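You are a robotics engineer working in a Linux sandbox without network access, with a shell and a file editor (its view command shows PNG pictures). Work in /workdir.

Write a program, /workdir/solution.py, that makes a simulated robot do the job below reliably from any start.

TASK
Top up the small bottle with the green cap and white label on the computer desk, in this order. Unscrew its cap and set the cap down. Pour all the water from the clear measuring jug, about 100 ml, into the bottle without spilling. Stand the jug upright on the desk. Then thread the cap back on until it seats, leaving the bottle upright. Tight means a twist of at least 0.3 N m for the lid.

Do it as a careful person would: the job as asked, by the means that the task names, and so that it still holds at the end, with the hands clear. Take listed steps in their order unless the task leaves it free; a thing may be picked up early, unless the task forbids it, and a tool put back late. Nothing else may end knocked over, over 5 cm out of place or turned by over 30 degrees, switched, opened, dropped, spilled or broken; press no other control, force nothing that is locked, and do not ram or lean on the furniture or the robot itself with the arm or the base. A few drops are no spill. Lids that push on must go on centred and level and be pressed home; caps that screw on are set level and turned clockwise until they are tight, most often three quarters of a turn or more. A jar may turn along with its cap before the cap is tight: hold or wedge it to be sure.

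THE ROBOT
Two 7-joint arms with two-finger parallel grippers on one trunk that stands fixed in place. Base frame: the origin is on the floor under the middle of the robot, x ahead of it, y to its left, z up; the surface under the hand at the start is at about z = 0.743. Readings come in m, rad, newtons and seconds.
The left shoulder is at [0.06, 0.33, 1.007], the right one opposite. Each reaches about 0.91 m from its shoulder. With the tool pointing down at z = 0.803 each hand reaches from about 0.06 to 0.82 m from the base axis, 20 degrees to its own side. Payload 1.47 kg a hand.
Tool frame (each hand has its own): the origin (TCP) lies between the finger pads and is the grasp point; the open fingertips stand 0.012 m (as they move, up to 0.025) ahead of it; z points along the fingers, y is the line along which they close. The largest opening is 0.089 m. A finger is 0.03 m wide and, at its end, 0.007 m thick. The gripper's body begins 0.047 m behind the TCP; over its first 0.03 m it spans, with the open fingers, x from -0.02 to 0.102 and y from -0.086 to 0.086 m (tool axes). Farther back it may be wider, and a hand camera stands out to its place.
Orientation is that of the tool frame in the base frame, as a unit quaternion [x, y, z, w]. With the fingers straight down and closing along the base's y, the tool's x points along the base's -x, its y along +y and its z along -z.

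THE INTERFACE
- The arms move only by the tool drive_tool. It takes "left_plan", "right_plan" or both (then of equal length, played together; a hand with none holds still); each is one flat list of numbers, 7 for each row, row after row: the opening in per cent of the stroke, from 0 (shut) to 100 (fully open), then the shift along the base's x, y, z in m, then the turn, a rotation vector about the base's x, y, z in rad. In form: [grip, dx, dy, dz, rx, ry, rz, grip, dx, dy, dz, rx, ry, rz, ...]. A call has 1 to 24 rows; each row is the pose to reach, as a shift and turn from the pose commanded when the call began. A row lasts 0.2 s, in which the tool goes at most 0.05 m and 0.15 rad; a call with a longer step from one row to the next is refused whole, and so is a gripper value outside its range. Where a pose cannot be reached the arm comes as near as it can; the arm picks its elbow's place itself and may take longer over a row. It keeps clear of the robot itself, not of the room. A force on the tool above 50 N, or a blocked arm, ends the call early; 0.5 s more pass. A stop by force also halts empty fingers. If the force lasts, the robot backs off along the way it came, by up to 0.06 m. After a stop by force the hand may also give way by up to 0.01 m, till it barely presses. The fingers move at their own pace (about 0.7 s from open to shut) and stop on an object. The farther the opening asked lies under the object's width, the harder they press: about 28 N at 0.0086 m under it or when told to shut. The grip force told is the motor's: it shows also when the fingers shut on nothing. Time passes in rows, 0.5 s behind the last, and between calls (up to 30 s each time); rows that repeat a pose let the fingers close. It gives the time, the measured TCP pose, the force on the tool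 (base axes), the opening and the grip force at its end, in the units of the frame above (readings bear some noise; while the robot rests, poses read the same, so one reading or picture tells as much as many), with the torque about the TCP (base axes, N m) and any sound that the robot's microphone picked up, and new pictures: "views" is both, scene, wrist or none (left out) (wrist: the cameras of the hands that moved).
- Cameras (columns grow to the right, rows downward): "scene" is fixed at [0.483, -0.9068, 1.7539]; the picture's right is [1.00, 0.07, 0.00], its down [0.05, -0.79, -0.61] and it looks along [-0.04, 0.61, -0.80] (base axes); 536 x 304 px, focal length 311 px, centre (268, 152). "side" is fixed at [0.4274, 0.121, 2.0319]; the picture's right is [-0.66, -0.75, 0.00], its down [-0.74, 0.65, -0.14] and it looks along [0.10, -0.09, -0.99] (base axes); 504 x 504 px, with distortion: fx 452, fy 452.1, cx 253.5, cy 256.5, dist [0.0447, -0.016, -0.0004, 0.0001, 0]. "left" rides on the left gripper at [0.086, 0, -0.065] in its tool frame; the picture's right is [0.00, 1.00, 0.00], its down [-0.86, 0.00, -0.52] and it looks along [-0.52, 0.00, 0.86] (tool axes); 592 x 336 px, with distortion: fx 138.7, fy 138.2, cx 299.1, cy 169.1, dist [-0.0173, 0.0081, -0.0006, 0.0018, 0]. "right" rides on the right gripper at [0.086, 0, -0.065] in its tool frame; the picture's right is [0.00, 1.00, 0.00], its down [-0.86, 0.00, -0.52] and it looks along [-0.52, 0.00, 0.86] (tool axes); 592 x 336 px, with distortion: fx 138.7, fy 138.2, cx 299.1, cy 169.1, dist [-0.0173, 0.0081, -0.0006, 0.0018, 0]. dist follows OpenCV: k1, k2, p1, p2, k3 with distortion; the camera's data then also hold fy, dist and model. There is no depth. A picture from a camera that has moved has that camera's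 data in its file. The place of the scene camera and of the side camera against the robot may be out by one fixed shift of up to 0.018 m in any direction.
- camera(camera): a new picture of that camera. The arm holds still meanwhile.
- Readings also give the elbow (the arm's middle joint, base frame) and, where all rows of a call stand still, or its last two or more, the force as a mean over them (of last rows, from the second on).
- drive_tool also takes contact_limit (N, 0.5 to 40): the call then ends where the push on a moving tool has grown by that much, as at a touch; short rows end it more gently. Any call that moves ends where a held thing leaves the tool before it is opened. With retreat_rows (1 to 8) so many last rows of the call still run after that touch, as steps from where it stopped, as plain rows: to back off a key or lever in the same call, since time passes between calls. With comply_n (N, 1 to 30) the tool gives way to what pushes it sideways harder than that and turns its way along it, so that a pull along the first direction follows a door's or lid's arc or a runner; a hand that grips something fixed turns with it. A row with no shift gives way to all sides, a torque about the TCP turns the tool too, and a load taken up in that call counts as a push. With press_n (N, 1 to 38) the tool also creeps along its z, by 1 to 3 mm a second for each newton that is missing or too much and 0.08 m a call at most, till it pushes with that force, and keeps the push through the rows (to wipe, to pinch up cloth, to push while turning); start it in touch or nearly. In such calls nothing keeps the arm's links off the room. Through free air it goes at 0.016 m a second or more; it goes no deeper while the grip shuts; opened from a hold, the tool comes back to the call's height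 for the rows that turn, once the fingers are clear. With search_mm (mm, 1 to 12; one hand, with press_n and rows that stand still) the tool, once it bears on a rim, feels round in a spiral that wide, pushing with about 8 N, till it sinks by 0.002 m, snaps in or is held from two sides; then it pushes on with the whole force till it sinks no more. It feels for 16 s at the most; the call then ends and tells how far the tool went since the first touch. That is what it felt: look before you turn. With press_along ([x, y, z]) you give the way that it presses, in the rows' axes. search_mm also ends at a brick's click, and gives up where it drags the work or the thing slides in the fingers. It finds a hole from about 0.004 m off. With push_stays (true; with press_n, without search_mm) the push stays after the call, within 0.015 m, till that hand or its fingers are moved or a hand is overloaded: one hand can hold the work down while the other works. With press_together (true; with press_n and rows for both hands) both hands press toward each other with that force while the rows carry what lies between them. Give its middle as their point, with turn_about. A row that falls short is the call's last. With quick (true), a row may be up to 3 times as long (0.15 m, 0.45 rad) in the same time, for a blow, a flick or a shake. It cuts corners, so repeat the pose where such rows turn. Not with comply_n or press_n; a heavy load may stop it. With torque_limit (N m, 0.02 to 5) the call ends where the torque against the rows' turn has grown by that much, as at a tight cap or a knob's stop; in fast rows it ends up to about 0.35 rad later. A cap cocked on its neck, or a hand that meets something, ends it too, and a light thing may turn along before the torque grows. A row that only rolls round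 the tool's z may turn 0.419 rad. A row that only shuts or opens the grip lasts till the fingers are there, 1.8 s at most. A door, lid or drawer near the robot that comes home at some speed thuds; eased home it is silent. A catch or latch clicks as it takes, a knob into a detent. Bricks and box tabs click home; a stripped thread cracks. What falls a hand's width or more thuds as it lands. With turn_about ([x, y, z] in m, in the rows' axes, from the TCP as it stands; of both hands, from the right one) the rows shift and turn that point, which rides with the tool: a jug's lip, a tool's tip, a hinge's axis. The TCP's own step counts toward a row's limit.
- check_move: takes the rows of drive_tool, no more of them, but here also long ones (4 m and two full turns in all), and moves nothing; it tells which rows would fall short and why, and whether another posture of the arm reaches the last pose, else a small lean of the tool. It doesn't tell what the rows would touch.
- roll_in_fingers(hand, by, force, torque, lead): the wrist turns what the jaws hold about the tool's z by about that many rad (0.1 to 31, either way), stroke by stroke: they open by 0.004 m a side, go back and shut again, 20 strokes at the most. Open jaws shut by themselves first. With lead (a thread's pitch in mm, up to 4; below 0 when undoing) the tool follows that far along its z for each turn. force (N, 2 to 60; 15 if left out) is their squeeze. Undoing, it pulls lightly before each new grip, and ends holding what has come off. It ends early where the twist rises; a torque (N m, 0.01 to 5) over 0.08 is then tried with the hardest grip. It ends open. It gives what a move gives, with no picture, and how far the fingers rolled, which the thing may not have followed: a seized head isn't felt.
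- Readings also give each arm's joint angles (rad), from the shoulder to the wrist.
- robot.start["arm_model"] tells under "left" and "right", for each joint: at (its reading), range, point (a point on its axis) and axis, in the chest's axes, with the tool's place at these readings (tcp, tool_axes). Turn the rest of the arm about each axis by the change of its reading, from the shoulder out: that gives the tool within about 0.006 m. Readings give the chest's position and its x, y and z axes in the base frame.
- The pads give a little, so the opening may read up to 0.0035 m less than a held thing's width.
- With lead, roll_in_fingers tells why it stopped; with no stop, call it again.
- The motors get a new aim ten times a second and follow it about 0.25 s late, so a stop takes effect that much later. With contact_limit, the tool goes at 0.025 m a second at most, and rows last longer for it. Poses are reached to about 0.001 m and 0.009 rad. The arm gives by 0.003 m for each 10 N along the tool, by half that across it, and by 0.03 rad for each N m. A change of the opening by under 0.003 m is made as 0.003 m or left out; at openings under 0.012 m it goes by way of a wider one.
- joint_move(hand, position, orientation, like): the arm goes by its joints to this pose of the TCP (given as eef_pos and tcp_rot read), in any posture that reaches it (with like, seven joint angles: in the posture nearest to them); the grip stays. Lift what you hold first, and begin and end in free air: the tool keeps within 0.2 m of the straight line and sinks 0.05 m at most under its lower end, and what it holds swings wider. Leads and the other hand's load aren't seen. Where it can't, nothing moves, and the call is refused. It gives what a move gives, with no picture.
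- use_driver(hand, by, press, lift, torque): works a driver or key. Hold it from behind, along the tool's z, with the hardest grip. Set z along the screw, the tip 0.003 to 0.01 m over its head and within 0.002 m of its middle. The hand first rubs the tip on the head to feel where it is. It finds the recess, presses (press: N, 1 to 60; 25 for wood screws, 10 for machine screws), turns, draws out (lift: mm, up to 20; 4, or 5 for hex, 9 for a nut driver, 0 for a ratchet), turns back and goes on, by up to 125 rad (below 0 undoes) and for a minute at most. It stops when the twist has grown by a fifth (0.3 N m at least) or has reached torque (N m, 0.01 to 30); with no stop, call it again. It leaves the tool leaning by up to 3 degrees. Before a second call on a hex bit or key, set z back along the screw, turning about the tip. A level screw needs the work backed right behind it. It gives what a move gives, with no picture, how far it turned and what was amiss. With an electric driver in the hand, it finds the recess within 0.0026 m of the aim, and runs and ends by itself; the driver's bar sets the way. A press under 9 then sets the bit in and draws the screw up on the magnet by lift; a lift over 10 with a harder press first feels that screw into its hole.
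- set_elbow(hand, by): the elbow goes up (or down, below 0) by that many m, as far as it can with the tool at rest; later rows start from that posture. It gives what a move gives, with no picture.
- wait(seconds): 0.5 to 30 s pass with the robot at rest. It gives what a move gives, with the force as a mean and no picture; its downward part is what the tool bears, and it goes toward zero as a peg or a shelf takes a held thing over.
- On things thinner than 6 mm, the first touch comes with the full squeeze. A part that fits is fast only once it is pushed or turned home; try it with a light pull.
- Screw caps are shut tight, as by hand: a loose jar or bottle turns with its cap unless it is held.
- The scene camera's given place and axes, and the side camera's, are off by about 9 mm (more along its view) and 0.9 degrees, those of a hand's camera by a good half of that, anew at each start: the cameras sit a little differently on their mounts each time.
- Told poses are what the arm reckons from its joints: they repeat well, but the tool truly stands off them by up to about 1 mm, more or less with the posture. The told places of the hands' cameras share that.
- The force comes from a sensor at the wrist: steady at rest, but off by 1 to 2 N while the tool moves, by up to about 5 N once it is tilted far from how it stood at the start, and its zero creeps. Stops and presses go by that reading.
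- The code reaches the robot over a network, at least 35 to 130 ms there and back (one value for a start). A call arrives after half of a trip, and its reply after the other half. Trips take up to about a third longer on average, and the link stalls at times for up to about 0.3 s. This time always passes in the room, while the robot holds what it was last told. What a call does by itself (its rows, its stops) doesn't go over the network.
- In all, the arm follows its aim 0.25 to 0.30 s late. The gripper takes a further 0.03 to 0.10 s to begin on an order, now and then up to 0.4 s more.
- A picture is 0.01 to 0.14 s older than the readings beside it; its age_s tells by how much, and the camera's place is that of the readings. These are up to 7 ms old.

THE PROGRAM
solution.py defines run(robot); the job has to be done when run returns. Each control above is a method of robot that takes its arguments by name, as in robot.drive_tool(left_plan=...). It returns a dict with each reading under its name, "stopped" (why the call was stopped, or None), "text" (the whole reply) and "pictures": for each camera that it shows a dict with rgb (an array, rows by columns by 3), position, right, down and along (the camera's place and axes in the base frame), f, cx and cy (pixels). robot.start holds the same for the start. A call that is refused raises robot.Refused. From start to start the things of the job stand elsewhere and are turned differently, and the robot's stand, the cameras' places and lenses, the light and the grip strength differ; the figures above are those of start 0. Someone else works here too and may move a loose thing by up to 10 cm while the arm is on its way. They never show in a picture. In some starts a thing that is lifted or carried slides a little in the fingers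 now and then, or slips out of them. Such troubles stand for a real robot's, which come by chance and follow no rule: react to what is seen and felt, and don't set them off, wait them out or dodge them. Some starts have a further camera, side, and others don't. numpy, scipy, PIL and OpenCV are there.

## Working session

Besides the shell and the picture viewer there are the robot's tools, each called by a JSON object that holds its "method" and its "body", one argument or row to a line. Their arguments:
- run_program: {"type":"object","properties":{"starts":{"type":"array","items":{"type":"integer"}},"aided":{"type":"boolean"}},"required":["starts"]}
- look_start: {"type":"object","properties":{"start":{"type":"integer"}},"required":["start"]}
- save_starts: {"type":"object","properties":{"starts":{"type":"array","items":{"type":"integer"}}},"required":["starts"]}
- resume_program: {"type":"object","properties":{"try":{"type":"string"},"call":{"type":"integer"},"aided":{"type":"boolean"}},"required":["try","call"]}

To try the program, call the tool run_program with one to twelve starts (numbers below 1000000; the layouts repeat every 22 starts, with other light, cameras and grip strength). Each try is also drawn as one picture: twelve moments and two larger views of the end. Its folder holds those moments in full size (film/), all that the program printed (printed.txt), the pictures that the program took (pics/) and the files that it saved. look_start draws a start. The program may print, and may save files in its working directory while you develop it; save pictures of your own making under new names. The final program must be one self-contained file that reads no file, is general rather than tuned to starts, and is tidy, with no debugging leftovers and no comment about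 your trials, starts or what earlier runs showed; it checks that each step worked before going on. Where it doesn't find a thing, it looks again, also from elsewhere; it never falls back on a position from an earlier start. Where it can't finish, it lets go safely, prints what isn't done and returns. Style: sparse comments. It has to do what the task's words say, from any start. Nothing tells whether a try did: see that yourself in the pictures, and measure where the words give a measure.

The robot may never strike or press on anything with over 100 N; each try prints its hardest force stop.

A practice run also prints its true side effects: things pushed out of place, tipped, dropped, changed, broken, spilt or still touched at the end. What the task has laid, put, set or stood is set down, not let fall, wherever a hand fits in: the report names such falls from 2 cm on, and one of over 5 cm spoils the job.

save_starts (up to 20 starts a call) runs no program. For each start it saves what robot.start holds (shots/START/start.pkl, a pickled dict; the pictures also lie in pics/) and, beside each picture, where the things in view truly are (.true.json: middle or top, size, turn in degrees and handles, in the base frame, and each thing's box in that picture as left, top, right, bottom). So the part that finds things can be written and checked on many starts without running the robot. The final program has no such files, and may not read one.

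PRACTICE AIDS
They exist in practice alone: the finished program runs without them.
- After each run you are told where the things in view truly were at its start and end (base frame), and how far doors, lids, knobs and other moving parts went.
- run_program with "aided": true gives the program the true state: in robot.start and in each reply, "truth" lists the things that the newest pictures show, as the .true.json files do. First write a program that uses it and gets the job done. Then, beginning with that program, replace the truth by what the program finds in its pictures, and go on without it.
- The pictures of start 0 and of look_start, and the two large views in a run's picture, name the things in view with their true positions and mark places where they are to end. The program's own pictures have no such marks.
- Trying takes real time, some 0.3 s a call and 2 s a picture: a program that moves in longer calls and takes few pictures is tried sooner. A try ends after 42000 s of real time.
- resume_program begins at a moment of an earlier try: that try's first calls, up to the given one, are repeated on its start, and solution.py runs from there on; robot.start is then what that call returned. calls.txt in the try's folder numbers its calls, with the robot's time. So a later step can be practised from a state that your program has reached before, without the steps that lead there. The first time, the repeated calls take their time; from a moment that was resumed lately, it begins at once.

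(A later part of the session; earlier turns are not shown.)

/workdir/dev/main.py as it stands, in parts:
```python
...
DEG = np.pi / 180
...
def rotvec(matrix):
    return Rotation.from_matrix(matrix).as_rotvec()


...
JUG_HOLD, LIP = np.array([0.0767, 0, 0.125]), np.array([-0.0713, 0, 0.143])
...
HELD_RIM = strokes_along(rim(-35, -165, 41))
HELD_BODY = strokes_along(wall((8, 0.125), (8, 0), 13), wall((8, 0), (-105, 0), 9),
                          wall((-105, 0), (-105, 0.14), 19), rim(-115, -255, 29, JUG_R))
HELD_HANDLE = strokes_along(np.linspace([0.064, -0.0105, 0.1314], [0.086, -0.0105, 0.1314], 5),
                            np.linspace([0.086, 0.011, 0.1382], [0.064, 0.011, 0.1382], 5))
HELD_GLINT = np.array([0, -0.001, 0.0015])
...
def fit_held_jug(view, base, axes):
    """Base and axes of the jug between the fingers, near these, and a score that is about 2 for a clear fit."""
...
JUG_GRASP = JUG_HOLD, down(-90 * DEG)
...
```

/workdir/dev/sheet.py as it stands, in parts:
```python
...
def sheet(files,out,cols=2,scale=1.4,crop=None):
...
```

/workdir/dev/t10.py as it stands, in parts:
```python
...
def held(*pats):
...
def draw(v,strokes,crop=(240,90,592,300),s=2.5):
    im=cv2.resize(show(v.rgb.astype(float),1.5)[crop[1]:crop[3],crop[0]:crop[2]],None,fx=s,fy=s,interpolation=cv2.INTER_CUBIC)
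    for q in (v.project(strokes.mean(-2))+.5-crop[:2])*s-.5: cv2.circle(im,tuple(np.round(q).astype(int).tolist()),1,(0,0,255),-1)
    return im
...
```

{"method": "run_program", "body": {
  "starts": [44,45,46,56,57,58,59,60,62,63,64,65]
}}

```text
start 44: the program ran to its end; ended at 238 s after 133 calls; force stops 0; side effects: none; picture: runs/020_start44/film.png
truly, at the start (base frame, m): vitamin bottle middle [0.419, -0.005, 0.804], turned -114.0 degrees; measuring jug middle [0.485, 0.133, 0.815], turned 12.0 degrees; desk top top [0.67, -0.14, 0.743], turned 0.0 degrees; lid middle [0.419, -0.005, 0.859], turned -114.0 degrees
truly, at the end (base frame, m): vitamin bottle middle [0.42, -0.005, 0.804], turned -115.0 degrees; measuring jug middle [0.487, 0.134, 0.815], turned 12.0 degrees; desk top top [0.67, -0.14, 0.743], turned 0.0 degrees; lid middle [0.42, -0.005, 0.859], turned -29.0 degrees; laptop lid middle [0.485, -0.345, 0.761], turned to -0.0 degrees (shut 0.0, open 112.0); laptop middle [0.488, -0.345, 0.749], turned -91.0 degrees; computer number pad 0 key middle [0.662, -0.212, 0.76], slid to -0.0 (shut 0.0, open 0.003); computer space key middle [0.635, -0.026, 0.76], slid to -0.0 (shut 0.0, open 0.003); computer m key middle [0.66, -0.073, 0.76], slid to -0.0 (shut 0.0, open 0.003); computer n key middle [0.659, -0.053, 0.76], slid to -0.0 (shut 0.0, open 0.003); computer enter key middle [0.682, -0.145, 0.76], slid to -0.0 (shut 0.0, open 0.003); computer l key middle [0.681, -0.107, 0.76], slid to -0.0 (shut 0.0, open 0.003); computer keyboard middle [0.678, -0.1, 0.75], turned -89.0 degrees; computer b key middle [0.659, -0.033, 0.76], slid to -0.0 (shut 0.0, open 0.003); computer k key middle [0.681, -0.087,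 0.76], slid to -0.0 (shut 0.0, open 0.003); computer number pad 1 key middle [0.683, -0.212, 0.76], slid to -0.0 (shut 0.0, open 0.003)
truly, parts that move: laptop lid turns from 0 (shut) to 112 (open) degrees: -0 at the start, -0 to -0 on the way, -0 at the end; computer number pad 0 key slides from 0 (shut) to 3 (open) mm: -0 at the start, -0 to -0 on the way, -0 at the end; computer m key slides from 0 (shut) to 3 (open) mm: -0 at the start, -0 to -0 on the way, -0 at the end; computer number pad 1 key slides from 0 (shut) to 3 (open) mm: -0 at the start, -0 to -0 on the way, -0 at the end; computer enter key slides from 0 (shut) to 3 (open) mm: -0 at the start, -0 to -0 on the way, -0 at the end; computer space key slides from 0 (shut) to 3 (open) mm: -0 at the start, -0 to -0 on the way, -0 at the end; computer number pad 2 key slides from 0 (shut) to 3 (open) mm: -0 at the start, -0 to -0 on the way, -0 at the end; computer l key slides from 0 (shut) to 3 (open) mm: -0 at the start, -0 to -0 on the way, -0 at the end

start 45: the program ran to its end; ended at 244 s after 132 calls; force stops 0; side effects: none; picture: runs/020_start45/film.png
truly, at the start (base frame, m): vitamin bottle middle [0.569, -0.161, 0.804], turned -40.0 degrees; measuring jug middle [0.479, 0.047, 0.815], turned 98.0 degrees; desk top top [0.72, -0.19, 0.743], turned 0.0 degrees; lid middle [0.569, -0.161, 0.859], turned -40.0 degrees; power bank middle [0.57, 0.23, 0.75], turned 70.0 degrees
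truly, at the end (base frame, m): vitamin bottle middle [0.547, -0.141, 0.804], turned -45.0 degrees; measuring jug middle [0.479, 0.048, 0.815], turned 99.0 degrees; desk top top [0.72, -0.19, 0.743], turned 0.0 degrees; lid middle [0.547, -0.141, 0.859], turned 45.0 degrees; laptop lid middle [0.535, -0.395, 0.761], turned to -0.0 degrees (shut 0.0, open 112.0); laptop middle [0.538, -0.395, 0.749], turned -91.0 degrees; computer number pad 0 key middle [0.712, -0.262, 0.76], slid to -0.0 (shut 0.0, open 0.003); display cable plug middle [0.664, -0.417, 0.75], turned -91.0 degrees; computer number pad 2 key middle [0.733, -0.283, 0.76], slid to -0.0 (shut 0.0, open 0.003); computer number pad 3 key middle [0.734, -0.304, 0.76], slid to -0.0 (shut 0.0, open 0.003); computer number pad 1 key middle [0.733, -0.262, 0.76], slid to -0.0 (shut 0.0, open 0.003); computer enter key middle [0.732, -0.195, 0.76], slid to -0.0 (shut 0.0, open 0.003); computer number pad 5 key middle [0.754, -0.283, 0.76], slid to -0.0 (shut 0.0, open 0.003); computer number pad 6 key middle [0.755, -0.304, 0.76], slid to -0.0 (shut 0.0, open 0.003); computer number pad 4 key middle [0.754, -0.262, 0.76], slid to -0.0 (shut 0.0, open 0.003); computer l key middle [0.731, -0.157, 0.76], slid to -0.0 (shut 0.0, open 0.003)
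truly, parts that move: laptop lid turns from 0 (shut) to 112 (open) degrees: -0 at the start, -0 to -0 on the way, -0 at the end; computer number pad 0 key slides from 0 (shut) to 3 (open) mm: -0 at the start, -0 to -0 on the way, -0 at the end; computer number pad 3 key slides from 0 (shut) to 3 (open) mm: -0 at the start, -0 to -0 on the way, -0 at the end; computer number pad 2 key slides from 0 (shut) to 3 (open) mm: -0 at the start, -0 to -0 on the way, -0 at the end; computer number pad 1 key slides from 0 (shut) to 3 (open) mm: -0 at the start, -0 to -0 on the way, -0 at the end; computer number pad 6 key slides from 0 (shut) to 3 (open) mm: -0 at the start, -0 to -0 on the way, -0 at the end; computer number pad 5 key slides from 0 (shut) to 3 (open) mm: -0 at the start, -0 to -0 on the way, -0 at the end; computer number pad 4 key slides from 0 (shut) to 3 (open) mm: -0 at the start, -0 to -0 on the way, -0 at the end

start 46: the program ran to its end; ended at 262 s after 136 calls; force stops 0; side effects: none; picture: runs/020_start46/film.png
truly, at the start (base frame, m): vitamin bottle middle [0.408, -0.005, 0.804], turned -175.0 degrees; measuring jug middle [0.406, 0.13, 0.815], turned 180.0 degrees; desk top top [0.62, -0.09, 0.743], turned 0.0 degrees; lid middle [0.408, -0.005, 0.859], turned -175.0 degrees
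truly, at the end (base frame, m): vitamin bottle middle [0.408, -0.005, 0.804], turned -176.0 degrees; measuring jug middle [0.405, 0.13, 0.815], turned 180.0 degrees; desk top top [0.62, -0.09, 0.743], turned 0.0 degrees; lid middle [0.408, -0.005, 0.859], turned -86.0 degrees; laptop lid middle [0.435, -0.295, 0.761], turned to -0.0 degrees (shut 0.0, open 112.0); laptop middle [0.438, -0.295, 0.749], turned -91.0 degrees; computer number pad 0 key middle [0.612, -0.162, 0.76], slid to -0.0 (shut 0.0, open 0.003); computer number pad 1 key middle [0.633, -0.162, 0.76], slid to -0.0 (shut 0.0, open 0.003); computer number pad 2 key middle [0.633, -0.183, 0.76], slid to -0.0 (shut 0.0, open 0.003); display cable plug middle [0.564, -0.317, 0.75], turned -91.0 degrees; computer number pad 3 key middle [0.634, -0.204, 0.76], slid to -0.0 (shut 0.0, open 0.003); computer enter key middle [0.632, -0.095, 0.76], slid to -0.0 (shut 0.0, open 0.003); computer m key middle [0.61, -0.023, 0.76], slid to -0.0 (shut 0.0, open 0.003); computer l key middle [0.631, -0.057, 0.76], slid to -0.0 (shut 0.0, open 0.003); computer number pad 4 key middle [0.654, -0.162, 0.76], slid to -0.0 (shut 0.0, open 0.003); computer keyboard middle [0.628, -0.05, 0.75], turned -89.0 degrees
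truly, parts that move: laptop lid turns from 0 (shut) to 112 (open) degrees: -0 at the start, -0 to -0 on the way, -0 at the end; computer number pad 0 key slides from 0 (shut) to 3 (open) mm: -0 at the start, -0 to -0 on the way, -0 at the end; computer number pad 2 key slides from 0 (shut) to 3 (open) mm: -0 at the start, -0 to -0 on the way, -0 at the end; computer number pad 1 key slides from 0 (shut) to 3 (open) mm: -0 at the start, -0 to -0 on the way, -0 at the end; computer number pad 3 key slides from 0 (shut) to 3 (open) mm: -0 at the start, -0 to -0 on the way, -0 at the end; computer enter key slides from 0 (shut) to 3 (open) mm: -0 at the start, -0 to -0 on the way, -0 at the end; computer number pad 5 key slides from 0 (shut) to 3 (open) mm: -0 at the start, -0 to -0 on the way, -0 at the end; computer number pad 4 key slides from 0 (shut) to 3 (open) mm: -0 at the start, -0 to -0 on the way, -0 at the end

start 56: the program ran to its end; ended at 232 s after 132 calls; force stops 0; side effects: none; picture: runs/020_start56/film.png
truly, at the start (base frame, m): vitamin bottle middle [0.482, -0.124, 0.804], turned -85.0 degrees; measuring jug middle [0.548, 0.071, 0.815], turned 124.0 degrees; desk top top [0.72, -0.14, 0.743], turned 0.0 degrees; lid middle [0.482, -0.124, 0.859], turned -85.0 degrees
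truly, at the end (base frame, m): vitamin bottle middle [0.482, -0.124, 0.804], turned -85.0 degrees; measuring jug middle [0.547, 0.072, 0.815], turned 123.0 degrees; desk top top [0.72, -0.14, 0.743], turned 0.0 degrees; lid middle [0.482, -0.124, 0.859], turned 5.0 degrees; laptop lid middle [0.535, -0.345, 0.761], turned to -0.0 degrees (shut 0.0, open 112.0); laptop middle [0.538, -0.345, 0.749], turned -91.0 degrees; display cable plug middle [0.664, -0.367, 0.75], turned -91.0 degrees; computer number pad 0 key middle [0.712, -0.212, 0.76], slid to -0.0 (shut 0.0, open 0.003); computer number pad 3 key middle [0.734, -0.254, 0.76], slid to -0.0 (shut 0.0, open 0.003); computer number pad 2 key middle [0.733, -0.233, 0.76], slid to -0.0 (shut 0.0, open 0.003); computer number pad 1 key middle [0.733, -0.212, 0.76], slid to -0.0 (shut 0.0, open 0.003); computer number pad 6 key middle [0.755, -0.254, 0.76], slid to -0.0 (shut 0.0, open 0.003); computer number pad 5 key middle [0.754, -0.233, 0.76], slid to -0.0 (shut 0.0, open 0.003); computer number pad 4 key middle [0.754, -0.212, 0.76], slid to -0.0 (shut 0.0, open 0.003); computer enter key middle [0.732, -0.145, 0.76], slid to -0.0 (shut 0.0, open 0.003); microphone lead plug middle [0.605, -0.525, 0.75], turned -91.0 degrees
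truly, parts that move: laptop lid turns from 0 (shut) to 112 (open) degrees: -0 at the start, -0 to -0 on the way, -0 at the end; computer number pad 0 key slides from 0 (shut) to 3 (open) mm: -0 at the start, -0 to -0 on the way, -0 at the end; computer number pad 3 key slides from 0 (shut) to 3 (open) mm: -0 at the start, -0 to -0 on the way, -0 at the end; computer number pad 2 key slides from 0 (shut) to 3 (open) mm: -0 at the start, -0 to -0 on the way, -0 at the end; computer number pad 1 key slides from 0 (shut) to 3 (open) mm: -0 at the start, -0 to -0 on the way, -0 at the end; computer number pad 6 key slides from 0 (shut) to 3 (open) mm: -0 at the start, -0 to -0 on the way, -0 at the end; computer number pad 5 key slides from 0 (shut) to 3 (open) mm: -0 at the start, -0 to -0 on the way, -0 at the end; computer number pad 4 key slides from 0 (shut) to 3 (open) mm: -0 at the start, -0 to -0 on the way, -0 at the end

start 57: the program ran to its end; ended at 254 s after 151 calls; force stops 0; side effects: none; picture: runs/020_start57/film.png
truly, at the start (base frame, m): vitamin bottle middle [0.413, -0.051, 0.804], turned 160.0 degrees; measuring jug middle [0.489, 0.103, 0.815], turned 24.0 degrees; desk top top [0.67, -0.14, 0.743], turned 0.0 degrees; lid middle [0.413, -0.051, 0.859], turned 160.0 degrees; power bank middle [0.52, 0.28, 0.75], turned 70.0 degrees; computer space key middle [0.635, -0.026, 0.76], slid to -0.0 (shut 0.0, open 0.003); computer z key middle [0.657, 0.047, 0.76], slid to -0.0 (shut 0.0, open 0.003); computer x key middle [0.658, 0.027, 0.76], slid to -0.0 (shut 0.0, open 0.003); computer c key middle [0.658, 0.007, 0.76], slid to -0.0 (shut 0.0, open 0.003); computer v key middle [0.658, -0.013, 0.76], slid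 to -0.0 (shut 0.0, open 0.003)
truly, at the end (base frame, m): vitamin bottle middle [0.414, -0.052, 0.804], turned 160.0 degrees; measuring jug middle [0.49, 0.103, 0.815], turned 24.0 degrees; desk top top [0.67, -0.14, 0.743], turned 0.0 degrees; lid middle [0.414, -0.052, 0.859], turned -111.0 degrees; laptop lid middle [0.485, -0.345, 0.761], turned to -0.0 degrees (shut 0.0, open 112.0); laptop middle [0.488, -0.345, 0.749], turned -91.0 degrees; computer number pad 0 key middle [0.662, -0.212, 0.76], slid to -0.0 (shut 0.0, open 0.003); display cable plug middle [0.614, -0.367, 0.75], turned -91.0 degrees; computer number pad 1 key middle [0.683, -0.212, 0.76], slid to -0.0 (shut 0.0, open 0.003); computer number pad 2 key middle [0.683, -0.233, 0.76], slid to -0.0 (shut 0.0, open 0.003); computer enter key middle [0.682, -0.145, 0.76], slid to -0.0 (shut 0.0, open 0.003); computer number pad 3 key middle [0.684, -0.254, 0.76], slid to -0.0 (shut 0.0, open 0.003); computer m key middle [0.66, -0.073, 0.76], slid to -0.0 (shut 0.0, open 0.003); computer space key middle [0.635, -0.026, 0.76], slid to -0.0 (shut 0.0, open 0.003); computer l key middle [0.681, -0.107, 0.76], slid to -0.0 (shut 0.0, open 0.003); computer keyboard middle [0.678, -0.1, 0.75], turned -89.0 degrees
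truly, parts that move: computer space key slides from 0 (shut) to 3 (open) mm: -0 at the start, -0 to -0 on the way, -0 at the end; computer z key slides from 0 (shut) to 3 (open) mm: -0 at the start, -0 to -0 on the way, -0 at the end; computer x key slides from 0 (shut) to 3 (open) mm: -0 at the start, -0 to -0 on the way, -0 at the end; computer c key slides from 0 (shut) to 3 (open) mm: -0 at the start, -0 to -0 on the way, -0 at the end; computer v key slides from 0 (shut) to 3 (open) mm: -0 at the start, -0 to -0 on the way, -0 at the end; laptop lid turns from 0 (shut) to 112 (open) degrees: -0 at the start, -0 to -0 on the way, -0 at the end; computer number pad 0 key slides from 0 (shut) to 3 (open) mm: -0 at the start, -0 to -0 on the way, -0 at the end; computer number pad 1 key slides from 0 (shut) to 3 (open) mm: -0 at the start, -0 to -0 on the way, -0 at the end

start 58: the program ran to its end; ended at 229 s after 131 calls; force stops 0; side effects: none; picture: runs/020_start58/film.png
truly, at the start (base frame, m): vitamin bottle middle [0.423, -0.038, 0.804], turned 31.0 degrees; measuring jug middle [0.497, 0.12, 0.815], turned -22.0 degrees; desk top top [0.67, -0.14, 0.743], turned 0.0 degrees; lid middle [0.423, -0.038, 0.859], turned 31.0 degrees
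truly, at the end (base frame, m): vitamin bottle middle [0.424, -0.038, 0.804], turned 30.0 degrees; measuring jug middle [0.499, 0.112, 0.815], turned -24.0 degrees; desk top top [0.67, -0.14, 0.743], turned 0.0 degrees; lid middle [0.424, -0.038, 0.859], turned 121.0 degrees; laptop lid middle [0.485, -0.345, 0.761], turned to -0.0 degrees (shut 0.0, open 112.0); laptop middle [0.488, -0.345, 0.749], turned -91.0 degrees; computer number pad 0 key middle [0.662, -0.212, 0.76], slid to -0.0 (shut 0.0, open 0.003); computer number pad 1 key middle [0.683, -0.212, 0.76], slid to -0.0 (shut 0.0, open 0.003); computer enter key middle [0.682, -0.145, 0.76], slid to -0.0 (shut 0.0, open 0.003); computer m key middle [0.66, -0.073, 0.76], slid to -0.0 (shut 0.0, open 0.003); computer number pad 2 key middle [0.683, -0.233, 0.76], slid to -0.0 (shut 0.0, open 0.003); computer space key middle [0.635, -0.026, 0.76], slid to -0.0 (shut 0.0, open 0.003); display cable plug middle [0.614, -0.367, 0.75], turned -91.0 degrees; computer number pad 3 key middle [0.684, -0.254, 0.76], slid to -0.0 (shut 0.0, open 0.003); computer l key middle [0.681, -0.107, 0.76], slid to -0.0 (shut 0.0, open 0.003); computer n key middle [0.659, -0.053, 0.76], slid to -0.0 (shut 0.0, open 0.003)
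truly, parts that move: laptop lid turns from 0 (shut) to 112 (open) degrees: -0 at the start, -0 to -0 on the way, -0 at the end; computer number pad 0 key slides from 0 (shut) to 3 (open) mm: -0 at the start, -0 to -0 on the way, -0 at the end; computer number pad 1 key slides from 0 (shut) to 3 (open) mm: -0 at the start, -0 to -0 on the way, -0 at the end; computer number pad 2 key slides from 0 (shut) to 3 (open) mm: -0 at the start, -0 to -0 on the way, -0 at the end; computer number pad 3 key slides from 0 (shut) to 3 (open) mm: -0 at the start, -0 to -0 on the way, -0 at the end; computer enter key slides from 0 (shut) to 3 (open) mm: -0 at the start, -0 to -0 on the way, -0 at the end; computer m key slides from 0 (shut) to 3 (open) mm: -0 at the start, -0 to -0 on the way, -0 at the end; computer number pad 4 key slides from 0 (shut) to 3 (open) mm: -0 at the start, -0 to -0 on the way, -0 at the end

start 59: the program ran to its end; ended at 252 s after 137 calls; force stops 0; side effects: none; picture: runs/020_start59/film.png
truly, at the start (base frame, m): vitamin bottle middle [0.506, 0.027, 0.804], turned -56.0 degrees; measuring jug middle [0.37, 0.052, 0.815], turned -93.0 degrees; desk top top [0.62, -0.09, 0.743], turned 0.0 degrees; lid middle [0.506, 0.027, 0.859], turned -56.0 degrees; monitor screen middle [0.802, -0.15, 1.054], turned to 8.0 degrees (shut -4.0, open 14.0)
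truly, at the end (base frame, m): vitamin bottle middle [0.507, 0.027, 0.804], turned -56.0 degrees; measuring jug middle [0.37, 0.051, 0.815], turned -95.0 degrees; desk top top [0.62, -0.09, 0.743], turned 0.0 degrees; lid middle [0.507, 0.027, 0.859], turned 32.0 degrees; computer number pad 0 key middle [0.612, -0.162, 0.76], slid to -0.0 (shut 0.0, open 0.003); computer enter key middle [0.632, -0.095, 0.76], slid to -0.0 (shut 0.0, open 0.003); computer number pad 1 key middle [0.633, -0.162, 0.76], slid to -0.0 (shut 0.0, open 0.003); computer l key middle [0.631, -0.057, 0.76], slid to -0.0 (shut 0.0, open 0.003); computer m key middle [0.61, -0.023, 0.76], slid to -0.0 (shut 0.0, open 0.003); computer number pad 2 key middle [0.633, -0.183, 0.76], slid to -0.0 (shut 0.0, open 0.003); computer keyboard middle [0.628, -0.05, 0.75], turned -89.0 degrees; computer k key middle [0.631, -0.037, 0.76], slid to -0.0 (shut 0.0, open 0.003); computer number pad 3 key middle [0.634, -0.204, 0.76], slid to -0.0 (shut 0.0, open 0.003); computer number pad 4 key middle [0.654, -0.162, 0.76], slid to -0.0 (shut 0.0, open 0.003); computer p key middle [0.652, -0.071, 0.76], slid to -0.0 (shut 0.0, open 0.003); computer n key middle [0.609, -0.003, 0.76], slid to -0.0 (shut 0.0, open 0.003)
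truly, parts that move: monitor screen turns from -4 (shut) to 14 (open) degrees: 8 at the start, 8 to 8 on the way, 8 at the end; computer number pad 0 key slides from 0 (shut) to 3 (open) mm: -0 at the start, -0 to -0 on the way, -0 at the end; computer number pad 1 key slides from 0 (shut) to 3 (open) mm: -0 at the start, -0 to -0 on the way, -0 at the end; computer number pad 2 key slides from 0 (shut) to 3 (open) mm: -0 at the start, -0 to -0 on the way, -0 at the end; computer enter key slides from 0 (shut) to 3 (open) mm: -0 at the start, -0 to -0 on the way, -0 at the end; computer number pad 3 key slides from 0 (shut) to 3 (open) mm: -0 at the start, -0 to -0 on the way, -0 at the end; computer number pad 4 key slides from 0 (shut) to 3 (open) mm: -0 at the start, -0 to -0 on the way, -0 at the end; computer number pad 5 key slides from 0 (shut) to 3 (open) mm: -0 at the start, -0 to -0 on the way, -0 at the end

start 60: the program ran to its end; ended at 236 s after 132 calls; force stops 0; side effects: none; picture: runs/020_start60/film.png
truly, at the start (base frame, m): vitamin bottle middle [0.432, -0.04, 0.804], turned 24.0 degrees; measuring jug middle [0.464, 0.093, 0.815], turned -177.0 degrees; desk top top [0.67, -0.14, 0.743], turned 0.0 degrees; lid middle [0.432, -0.04, 0.859], turned 24.0 degrees; power bank middle [0.52, 0.28, 0.75], turned 70.0 degrees
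truly, at the end (base frame, m): vitamin bottle middle [0.433, -0.04, 0.804], turned 23.0 degrees; measuring jug middle [0.464, 0.093, 0.815], turned -177.0 degrees; desk top top [0.67, -0.14, 0.743], turned 0.0 degrees; lid middle [0.433, -0.04, 0.859], turned 118.0 degrees; laptop lid middle [0.485, -0.345, 0.761], turned to -0.0 degrees (shut 0.0, open 112.0); laptop middle [0.488, -0.345, 0.749], turned -91.0 degrees; computer number pad 0 key middle [0.662, -0.212, 0.76], slid to -0.0 (shut 0.0, open 0.003); computer number pad 1 key middle [0.683, -0.212, 0.76], slid to -0.0 (shut 0.0, open 0.003); computer enter key middle [0.682, -0.145, 0.76], slid to -0.0 (shut 0.0, open 0.003); computer number pad 2 key middle [0.683, -0.233, 0.76], slid to -0.0 (shut 0.0, open 0.003); computer m key middle [0.66, -0.073, 0.76], slid to -0.0 (shut 0.0, open 0.003); display cable plug middle [0.614, -0.367, 0.75], turned -91.0 degrees; computer number pad 3 key middle [0.684, -0.254, 0.76], slid to -0.0 (shut 0.0, open 0.003); computer space key middle [0.635, -0.026, 0.76], slid to -0.0 (shut 0.0, open 0.003); computer l key middle [0.681, -0.107, 0.76], slid to -0.0 (shut 0.0, open 0.003); computer n key middle [0.659, -0.053, 0.76], slid to -0.0 (shut 0.0, open 0.003)
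truly, parts that move: laptop lid turns from 0 (shut) to 112 (open) degrees: -0 at the start, -0 to -0 on the way, -0 at the end; computer number pad 0 key slides from 0 (shut) to 3 (open) mm: -0 at the start, -0 to -0 on the way, -0 at the end; computer number pad 1 key slides from 0 (shut) to 3 (open) mm: -0 at the start, -0 to -0 on the way, -0 at the end; computer number pad 2 key slides from 0 (shut) to 3 (open) mm: -0 at the start, -0 to -0 on the way, -0 at the end; computer number pad 3 key slides from 0 (shut) to 3 (open) mm: -0 at the start, -0 to -0 on the way, -0 at the end; computer enter key slides from 0 (shut) to 3 (open) mm: -0 at the start, -0 to -0 on the way, -0 at the end; computer m key slides from 0 (shut) to 3 (open) mm: -0 at the start, -0 to -0 on the way, -0 at the end; computer number pad 4 key slides from 0 (shut) to 3 (open) mm: -0 at the start, -0 to -0 on the way, -0 at the end

start 62: the program ran to its end; ended at 285 s after 160 calls; force stops 0; side effects: none; picture: runs/020_start62/film.png
truly, at the start (base frame, m): vitamin bottle middle [0.506, -0.125, 0.804], turned 100.0 degrees; measuring jug middle [0.467, 0.085, 0.815], turned -132.0 degrees; desk top top [0.67, -0.14, 0.743], turned 0.0 degrees; lid middle [0.506, -0.125, 0.859], turned 100.0 degrees; laptop lid middle [0.485, -0.345, 0.761], turned to -0.0 degrees (shut 0.0, open 112.0); laptop middle [0.488, -0.345, 0.749], turned -91.0 degrees
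truly, at the end (base frame, m): vitamin bottle middle [0.507, -0.126, 0.804], turned 100.0 degrees; measuring jug middle [0.467, 0.085, 0.815], turned -131.0 degrees; desk top top [0.67, -0.14, 0.743], turned 0.0 degrees; laptop lid middle [0.485, -0.345, 0.761], turned to -0.0 degrees (shut 0.0, open 112.0); lid middle [0.507, -0.126, 0.859], turned -171.0 degrees; laptop middle [0.488, -0.345, 0.749], turned -91.0 degrees; display cable plug middle [0.614, -0.367, 0.75], turned -91.0 degrees; computer number pad 0 key middle [0.662, -0.212, 0.76], slid to -0.0 (shut 0.0, open 0.003); computer number pad 3 key middle [0.684, -0.254, 0.76], slid to -0.0 (shut 0.0, open 0.003); computer number pad 2 key middle [0.683, -0.233, 0.76], slid to -0.0 (shut 0.0, open 0.003); computer number pad 1 key middle [0.683, -0.212, 0.76], slid to -0.0 (shut 0.0, open 0.003); computer number pad 6 key middle [0.705, -0.254, 0.76], slid to -0.0 (shut 0.0, open 0.003); computer number pad 5 key middle [0.704, -0.233, 0.76], slid to -0.0 (shut 0.0, open 0.003); computer number pad 4 key middle [0.704, -0.212, 0.76], slid to -0.0 (shut 0.0, open 0.003); computer enter key middle [0.682, -0.145, 0.76], slid to -0.0 (shut 0.0, open 0.003); computer number pad 9 key middle [0.726, -0.253, 0.76], slid to -0.0 (shut 0.0, open 0.003)
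truly, parts that move: laptop lid turns from 0 (shut) to 112 (open) degrees: -0 at the start, -0 to -0 on the way, -0 at the end; computer number pad 0 key slides from 0 (shut) to 3 (open) mm: -0 at the start, -0 to -0 on the way, -0 at the end; computer number pad 3 key slides from 0 (shut) to 3 (open) mm: -0 at the start, -0 to -0 on the way, -0 at the end; computer number pad 2 key slides from 0 (shut) to 3 (open) mm: -0 at the start, -0 to -0 on the way, -0 at the end; computer number pad 1 key slides from 0 (shut) to 3 (open) mm: -0 at the start, -0 to -0 on the way, -0 at the end; computer number pad 6 key slides from 0 (shut) to 3 (open) mm: -0 at the start, -0 to -0 on the way, -0 at the end; computer number pad 5 key slides from 0 (shut) to 3 (open) mm: -0 at the start, -0 to -0 on the way, -0 at the end; computer number pad 4 key slides from 0 (shut) to 3 (open) mm: -0 at the start, -0 to -0 on the way, -0 at the end

start 63: the program ran to its end; ended at 242 s after 158 calls; force stops 0; side effects: water jug is still touched; picture: runs/020_start63/film.png
truly, at the start (base frame, m): vitamin bottle middle [0.641, -0.02, 0.804], turned 18.0 degrees; measuring jug middle [0.585, 0.129, 0.815], turned 93.0 degrees; desk top top [0.82, -0.09, 0.743], turned 0.0 degrees; lid middle [0.641, -0.02, 0.859], turned 18.0 degrees
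truly, at the end (base frame, m): vitamin bottle middle [0.642, -0.02, 0.804], turned 17.0 degrees; measuring jug middle [0.595, 0.129, 0.839], turned 93.0 degrees; desk top top [0.82, -0.09, 0.743], turned 0.0 degrees; laptop lid middle [0.635, -0.295, 0.761], turned to -0.0 degrees (shut 0.0, open 112.0); laptop middle [0.638, -0.295, 0.749], turned -91.0 degrees; lid middle [0.712, 0.177, 0.753], turned -52.0 degrees; computer number pad 0 key middle [0.812, -0.162, 0.76], slid to -0.0 (shut 0.0, open 0.003); computer number pad 1 key middle [0.833, -0.162, 0.76], slid to -0.0 (shut 0.0, open 0.003); computer number pad 2 key middle [0.833, -0.183, 0.76], slid to -0.0 (shut 0.0, open 0.003); computer number pad 3 key middle [0.834, -0.204, 0.76], slid to -0.0 (shut 0.0, open 0.003); display cable plug middle [0.764, -0.317, 0.75], turned -91.0 degrees; power bank middle [0.67, 0.33, 0.75], turned 70.0 degrees; computer enter key middle [0.832, -0.095, 0.76], slid to -0.0 (shut 0.0, open 0.003); computer number pad 4 key middle [0.854, -0.162, 0.76], slid to -0.0 (shut 0.0, open 0.003); computer number pad 5 key middle [0.854, -0.183, 0.76], slid to -0.0 (shut 0.0, open 0.003); computer number pad 6 key middle [0.855, -0.204, 0.76], slid to -0.0 (shut 0.0, open 0.003)
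truly, parts that move: laptop lid turns from 0 (shut) to 112 (open) degrees: -0 at the start, -0 to -0 on the way, -0 at the end; computer number pad 0 key slides from 0 (shut) to 3 (open) mm: -0 at the start, -0 to -0 on the way, -0 at the end; computer number pad 3 key slides from 0 (shut) to 3 (open) mm: -0 at the start, -0 to -0 on the way, -0 at the end; computer number pad 2 key slides from 0 (shut) to 3 (open) mm: -0 at the start, -0 to -0 on the way, -0 at the end; computer number pad 1 key slides from 0 (shut) to 3 (open) mm: -0 at the start, -0 to -0 on the way, -0 at the end; computer number pad 6 key slides from 0 (shut) to 3 (open) mm: -0 at the start, -0 to -0 on the way, -0 at the end; computer number pad 5 key slides from 0 (shut) to 3 (open) mm: -0 at the start, -0 to -0 on the way, -0 at the end; computer number pad 4 key slides from 0 (shut) to 3 (open) mm: -0 at the start, -0 to -0 on the way, -0 at the end

start 64: the program ran to its end; ended at 239 s after 131 calls; force stops 0; side effects: none; picture: runs/020_start64/film.png
truly, at the start (base frame, m): vitamin bottle middle [0.527, -0.041, 0.804], turned -91.0 degrees; measuring jug middle [0.522, 0.119, 0.815], turned 47.0 degrees; desk top top [0.72, -0.09, 0.743], turned 0.0 degrees; lid middle [0.527, -0.041, 0.859], turned -91.0 degrees
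truly, at the end (base frame, m): vitamin bottle middle [0.527, -0.041, 0.804], turned -92.0 degrees; measuring jug middle [0.522, 0.119, 0.815], turned 48.0 degrees; desk top top [0.72, -0.09, 0.743], turned 0.0 degrees; lid middle [0.527, -0.041, 0.859], turned -6.0 degrees; laptop lid middle [0.535, -0.295, 0.761], turned to -0.0 degrees (shut 0.0, open 112.0); laptop middle [0.538, -0.295, 0.749], turned -91.0 degrees; computer number pad 0 key middle [0.712, -0.162, 0.76], slid to -0.0 (shut 0.0, open 0.003); display cable plug middle [0.664, -0.317, 0.75], turned -91.0 degrees; computer number pad 2 key middle [0.733, -0.183, 0.76], slid to -0.0 (shut 0.0, open 0.003); computer number pad 3 key middle [0.734, -0.204, 0.76], slid to -0.0 (shut 0.0, open 0.003); computer number pad 1 key middle [0.733, -0.162, 0.76], slid to -0.0 (shut 0.0, open 0.003); computer enter key middle [0.732, -0.095, 0.76], slid to -0.0 (shut 0.0, open 0.003); computer number pad 5 key middle [0.754, -0.183, 0.76], slid to -0.0 (shut 0.0, open 0.003); computer number pad 6 key middle [0.755, -0.204, 0.76], slid to -0.0 (shut 0.0, open 0.003); computer number pad 4 key middle [0.754, -0.162, 0.76], slid to -0.0 (shut 0.0, open 0.003); computer l key middle [0.731, -0.057, 0.76], slid to -0.0 (shut 0.0, open 0.003)
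truly, parts that move: laptop lid turns from 0 (shut) to 112 (open) degrees: -0 at the start, -0 to -0 on the way, -0 at the end; computer number pad 0 key slides from 0 (shut) to 3 (open) mm: -0 at the start, -0 to -0 on the way, -0 at the end; computer number pad 3 key slides from 0 (shut) to 3 (open) mm: -0 at the start, -0 to -0 on the way, -0 at the end; computer number pad 2 key slides from 0 (shut) to 3 (open) mm: -0 at the start, -0 to -0 on the way, -0 at the end; computer number pad 1 key slides from 0 (shut) to 3 (open) mm: -0 at the start, -0 to -0 on the way, -0 at the end; computer number pad 6 key slides from 0 (shut) to 3 (open) mm: -0 at the start, -0 to -0 on the way, -0 at the end; computer number pad 5 key slides from 0 (shut) to 3 (open) mm: -0 at the start, -0 to -0 on the way, -0 at the end; computer number pad 4 key slides from 0 (shut) to 3 (open) mm: -0 at the start, -0 to -0 on the way, -0 at the end

start 65: the program ran to its end; ended at 267 s after 159 calls; force stops 0; side effects: none; picture: runs/020_start65/film.png
truly, at the start (base frame, m): vitamin bottle middle [0.353, -0.03, 0.804], turned 103.0 degrees; measuring jug middle [0.424, 0.172, 0.815], turned -2.0 degrees; desk top top [0.62, -0.09, 0.743], turned 0.0 degrees; lid middle [0.353, -0.03, 0.859], turned 103.0 degrees; laptop lid middle [0.435, -0.295, 0.761], turned to -0.0 degrees (shut 0.0, open 112.0); laptop middle [0.438, -0.295, 0.749], turned -91.0 degrees; computer number pad 0 key middle [0.612, -0.162, 0.76], slid to -0.0 (shut 0.0, open 0.003)
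truly, at the end (base frame, m): vitamin bottle middle [0.353, -0.03, 0.804], turned 103.0 degrees; measuring jug middle [0.425, 0.171, 0.815], turned -1.0 degrees; desk top top [0.62, -0.09, 0.743], turned 0.0 degrees; lid middle [0.353, -0.03, 0.859], turned -167.0 degrees; laptop lid middle [0.435, -0.295, 0.761], turned to -0.0 degrees (shut 0.0, open 112.0); laptop middle [0.438, -0.295, 0.749], turned -91.0 degrees; display cable plug middle [0.564, -0.317, 0.75], turned -91.0 degrees; computer number pad 0 key middle [0.612, -0.162, 0.76], slid to -0.0 (shut 0.0, open 0.003); computer number pad 2 key middle [0.633, -0.183, 0.76], slid to -0.0 (shut 0.0, open 0.003); computer number pad 1 key middle [0.633, -0.162, 0.76], slid to -0.0 (shut 0.0, open 0.003); computer number pad 3 key middle [0.634, -0.204, 0.76], slid to -0.0 (shut 0.0, open 0.003); computer enter key middle [0.632, -0.095, 0.76], slid to -0.0 (shut 0.0, open 0.003); computer m key middle [0.61, -0.023, 0.76], slid to -0.0 (shut 0.0, open 0.003); computer number pad 5 key middle [0.654, -0.183, 0.76], slid to -0.0 (shut 0.0, open 0.003); computer number pad 4 key middle [0.654, -0.162, 0.76], slid to -0.0 (shut 0.0, open 0.003); computer number pad 6 key middle [0.655, -0.204, 0.76], slid to -0.0 (shut 0.0, open 0.003)
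truly, parts that move: laptop lid turns from 0 (shut) to 112 (open) degrees: -0 at the start, -0 to -0 on the way, -0 at the end; computer number pad 0 key slides from 0 (shut) to 3 (open) mm: -0 at the start, -0 to -0 on the way, -0 at the end; computer number pad 3 key slides from 0 (shut) to 3 (open) mm: -0 at the start, -0 to -0 on the way, -0 at the end; computer number pad 2 key slides from 0 (shut) to 3 (open) mm: -0 at the start, -0 to -0 on the way, -0 at the end; computer number pad 1 key slides from 0 (shut) to 3 (open) mm: -0 at the start, -0 to -0 on the way, -0 at the end; computer enter key slides from 0 (shut) to 3 (open) mm: -0 at the start, -0 to -0 on the way, -0 at the end; computer number pad 6 key slides from 0 (shut) to 3 (open) mm: -0 at the start, -0 to -0 on the way, -0 at the end; computer number pad 5 key slides from 0 (shut) to 3 (open) mm: -0 at the start, -0 to -0 on the way, -0 at the end
```

```bash
cd /workdir; sed 's/  */ /g' runs/020_start63/printed.txt | cut -c1-220 | grep -v '^ *$' | sed -n '/STEP pour/,$p' | grep -v -E 'swing'
```

```text
[49 92.6] STEP pour the water
[51 94.8] jug near [0.585 0.113 0.743] 441.7 0.57 0.64
[54 97.5] jug near [0.586 0.112 0.743] 443.6 0.45 0.39
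[57 101.3] there 0.23
[69 118.0] jug [0.585 0.113 0.743] 92.9 0.76
[71 119.5] jug near [0.585 0.113 0.743] 456.7 0.68 0.7
[73 121.1] jug near [0.585 0.112 0.743] 452.9 0.59 0.56
[76 125.8] there 0.57
[82 136.7] carry 45.4 [ 0.477 -0.544 -0.419] [-0.4 0.4 -1.9]
[83 136.7] held jug [-1.644 0.385 -1.667] [ 0.78 0.149 -0.164] 1.81 0.0499
[84 140.3] carry 60.6 [ 0.041 -0.186 0.096] [-1.2 1.6 -1.7]
[86 141.9] held jug [-0.469 0.202 -1.945] [ 0.45 0.017 -0.458] 2.2 0.0499
[87 144.8] carry 34.6 [-0.267 -0.454 0.08 ] [-0.7 1.8 -1.7]
[88 144.8] held jug [-0.216 1.207 -1.985] [ 0.526 -0.331 -1.189] 2.47 0.0499
[90 156.1] carry 82.3 [-0.263 -0.161 -0.027] [-1.1 2.9 -2.5]
[90 156.1] STEP stand the emptied jug on the desk
[91 157.9] carry 62.9 [-0.101 0.177 -0.192] [-1.2 2.5 -1.9]
[92 159.6] carry 47.2 [ 0.016 -0.362 0.895] [-0.8 2.6 -0.8]
[93 161.6] carry 28.0 [-0.059 -0.286 -0.004] [-1.1 1.2 -0.9]
[95 165.2] carry 33.7 [-0.123 0.356 0.981] [ 0.1 0.1 -1.2]
[96 168.4] carry 28.2 [-0.228 -0.35 0.1 ] [ 0. 0. -1.]
[97 168.4] held jug [-0.945 13.313 -0.108] [ 0.319 -1.807 -2.57 ] 1.26 0.0493
[99 170.5] held jug [-2.298 0.786 -3.155] [-0.27 -1.695 0.41 ] 1.41 0.0493
[100 172.6] weights 2.76 1.69
[101 174.5] touch [ 0. 0. 15.531]
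[103 176.8] touch [ 0. 0. 14.731]
[106 178.6] held jug [-1.852 3.629 -3.919] [-0.18 -1.993 -0.867] 1.51 0.0493
[107 180.7] weights 2.76 1.82
[108 182.7] touch [ 0. 0. 14.331]
[110 185.0] touch [ 0. 0. 14.231]
[113 187.0] held jug [-2.233 3.175 -4.241] [-0.459 -2.038 -0.589] 1.44 0.0493
[114 189.1] weights 2.76 1.51
[115 191.0] touch [ 0. 0. 14.731]
[117 193.2] touch [ 0. 0. 14.331]
[120 195.2] held jug [-2.168 2.764 -3.911] [-0.389 -1.902 -0.384] 1.44 0.0493
[121 197.2] weights 2.76 1.83
[122 199.2] touch [ 0. 0. 14.131]
[124 201.4] touch [ 0. 0. 13.731]
Stopped: the desk was not felt under the jug. Not done: stand the emptied jug on the desk, screw the cap on.
[127 203.4] held jug [-2.596 3.318 -3.207] [ 0.199 -1.768 -0.386] 1.48 0.0493
[128 205.5] weights 2.76 1.62
[129 207.5] touch [ 0. 0. 13.631]
[131 209.7] touch [ 0. 0. 13.331]
[134 211.6] held jug [-2.72 2.836 -2.887] [ 0.268 -1.722 -0.482] 1.46 0.0493
[135 213.6] weights 2.76 1.59
[136 215.6] touch [ 0. 0. 13.931]
[138 217.7] touch [ 0. 0. 13.631]
[141 219.8] held jug [-1.21 4.237 -2.699] [ 0.054 -1.548 -1.37 ] 1.42 0.0493
[142 221.8] weights 2.76 1.79
[143 223.8] touch [ 0. 0. 13.231]
[145 226.0] touch [ 0. 0. 12.331]
[148 227.9] held jug [-2.214 3.956 -3.203] [ 0.025 -1.562 -1.038] 1.44 0.0493
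[149 230.0] weights 2.76 2.16
[150 232.0] touch [ 0. 0. 12.831]
[152 234.3] touch [ 0. 0. 12.431]
A hand is not clear: the desk was not felt under the jug.
```

View /workdir/runs/020_start63/film.png

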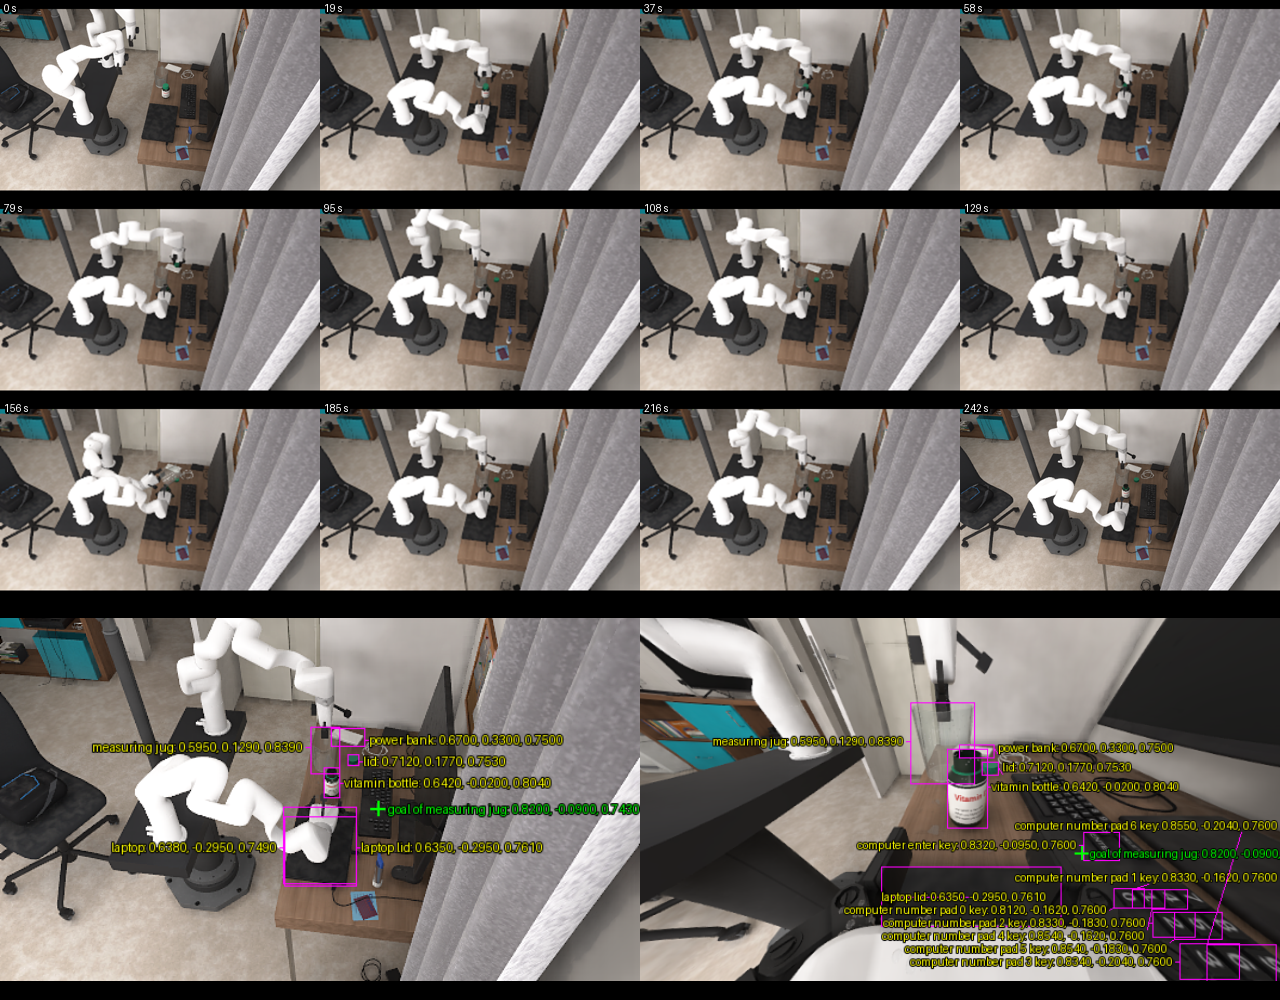

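```bash
cd /workdir/dev && cat > t21.py <<'E'
from t10 import *
H=held(sys.argv[1]);ims=[];ns=list(map(int,sys.argv[2:]))
ALL=np.vstack([HELD_RIM,HELD_BODY,HELD_HANDLE])+HELD_GLINT
for h in H:
    if h['n'] not in ns: continue
    J=h['R']@JUG_GRASP[1].T;o=h['p']-J@JUG_GRASP[0]
    b,a,s=fit_held_jug(h['view'],o,J);print(h['n'],(b+a@JUG_HOLD-h['p'])@J*1000,rotvec(J.T@a)/DEG,s)
    ims+=[draw(h['view'],ALL[:0],(200,70,560,310),1.8),draw(h['view'],b+ALL@a.T,(200,70,560,310),1.8)]
sheet(ims,'../view/a.png',2,1)
E
python3 t21.py 020_start63 83 97 148
```

```text
83 [-1.7  0.2 -2.1] [ 0.8  0.1 -0.2] 1.8147188888115344
97 [-0.6  6.8  4.5] [ 0.3 -1.8 -2.6] 1.2584232041410945
148 [-0.2  5.7  6. ] [-0.4 -3.6 -4.6] 1.3455152347962902
```

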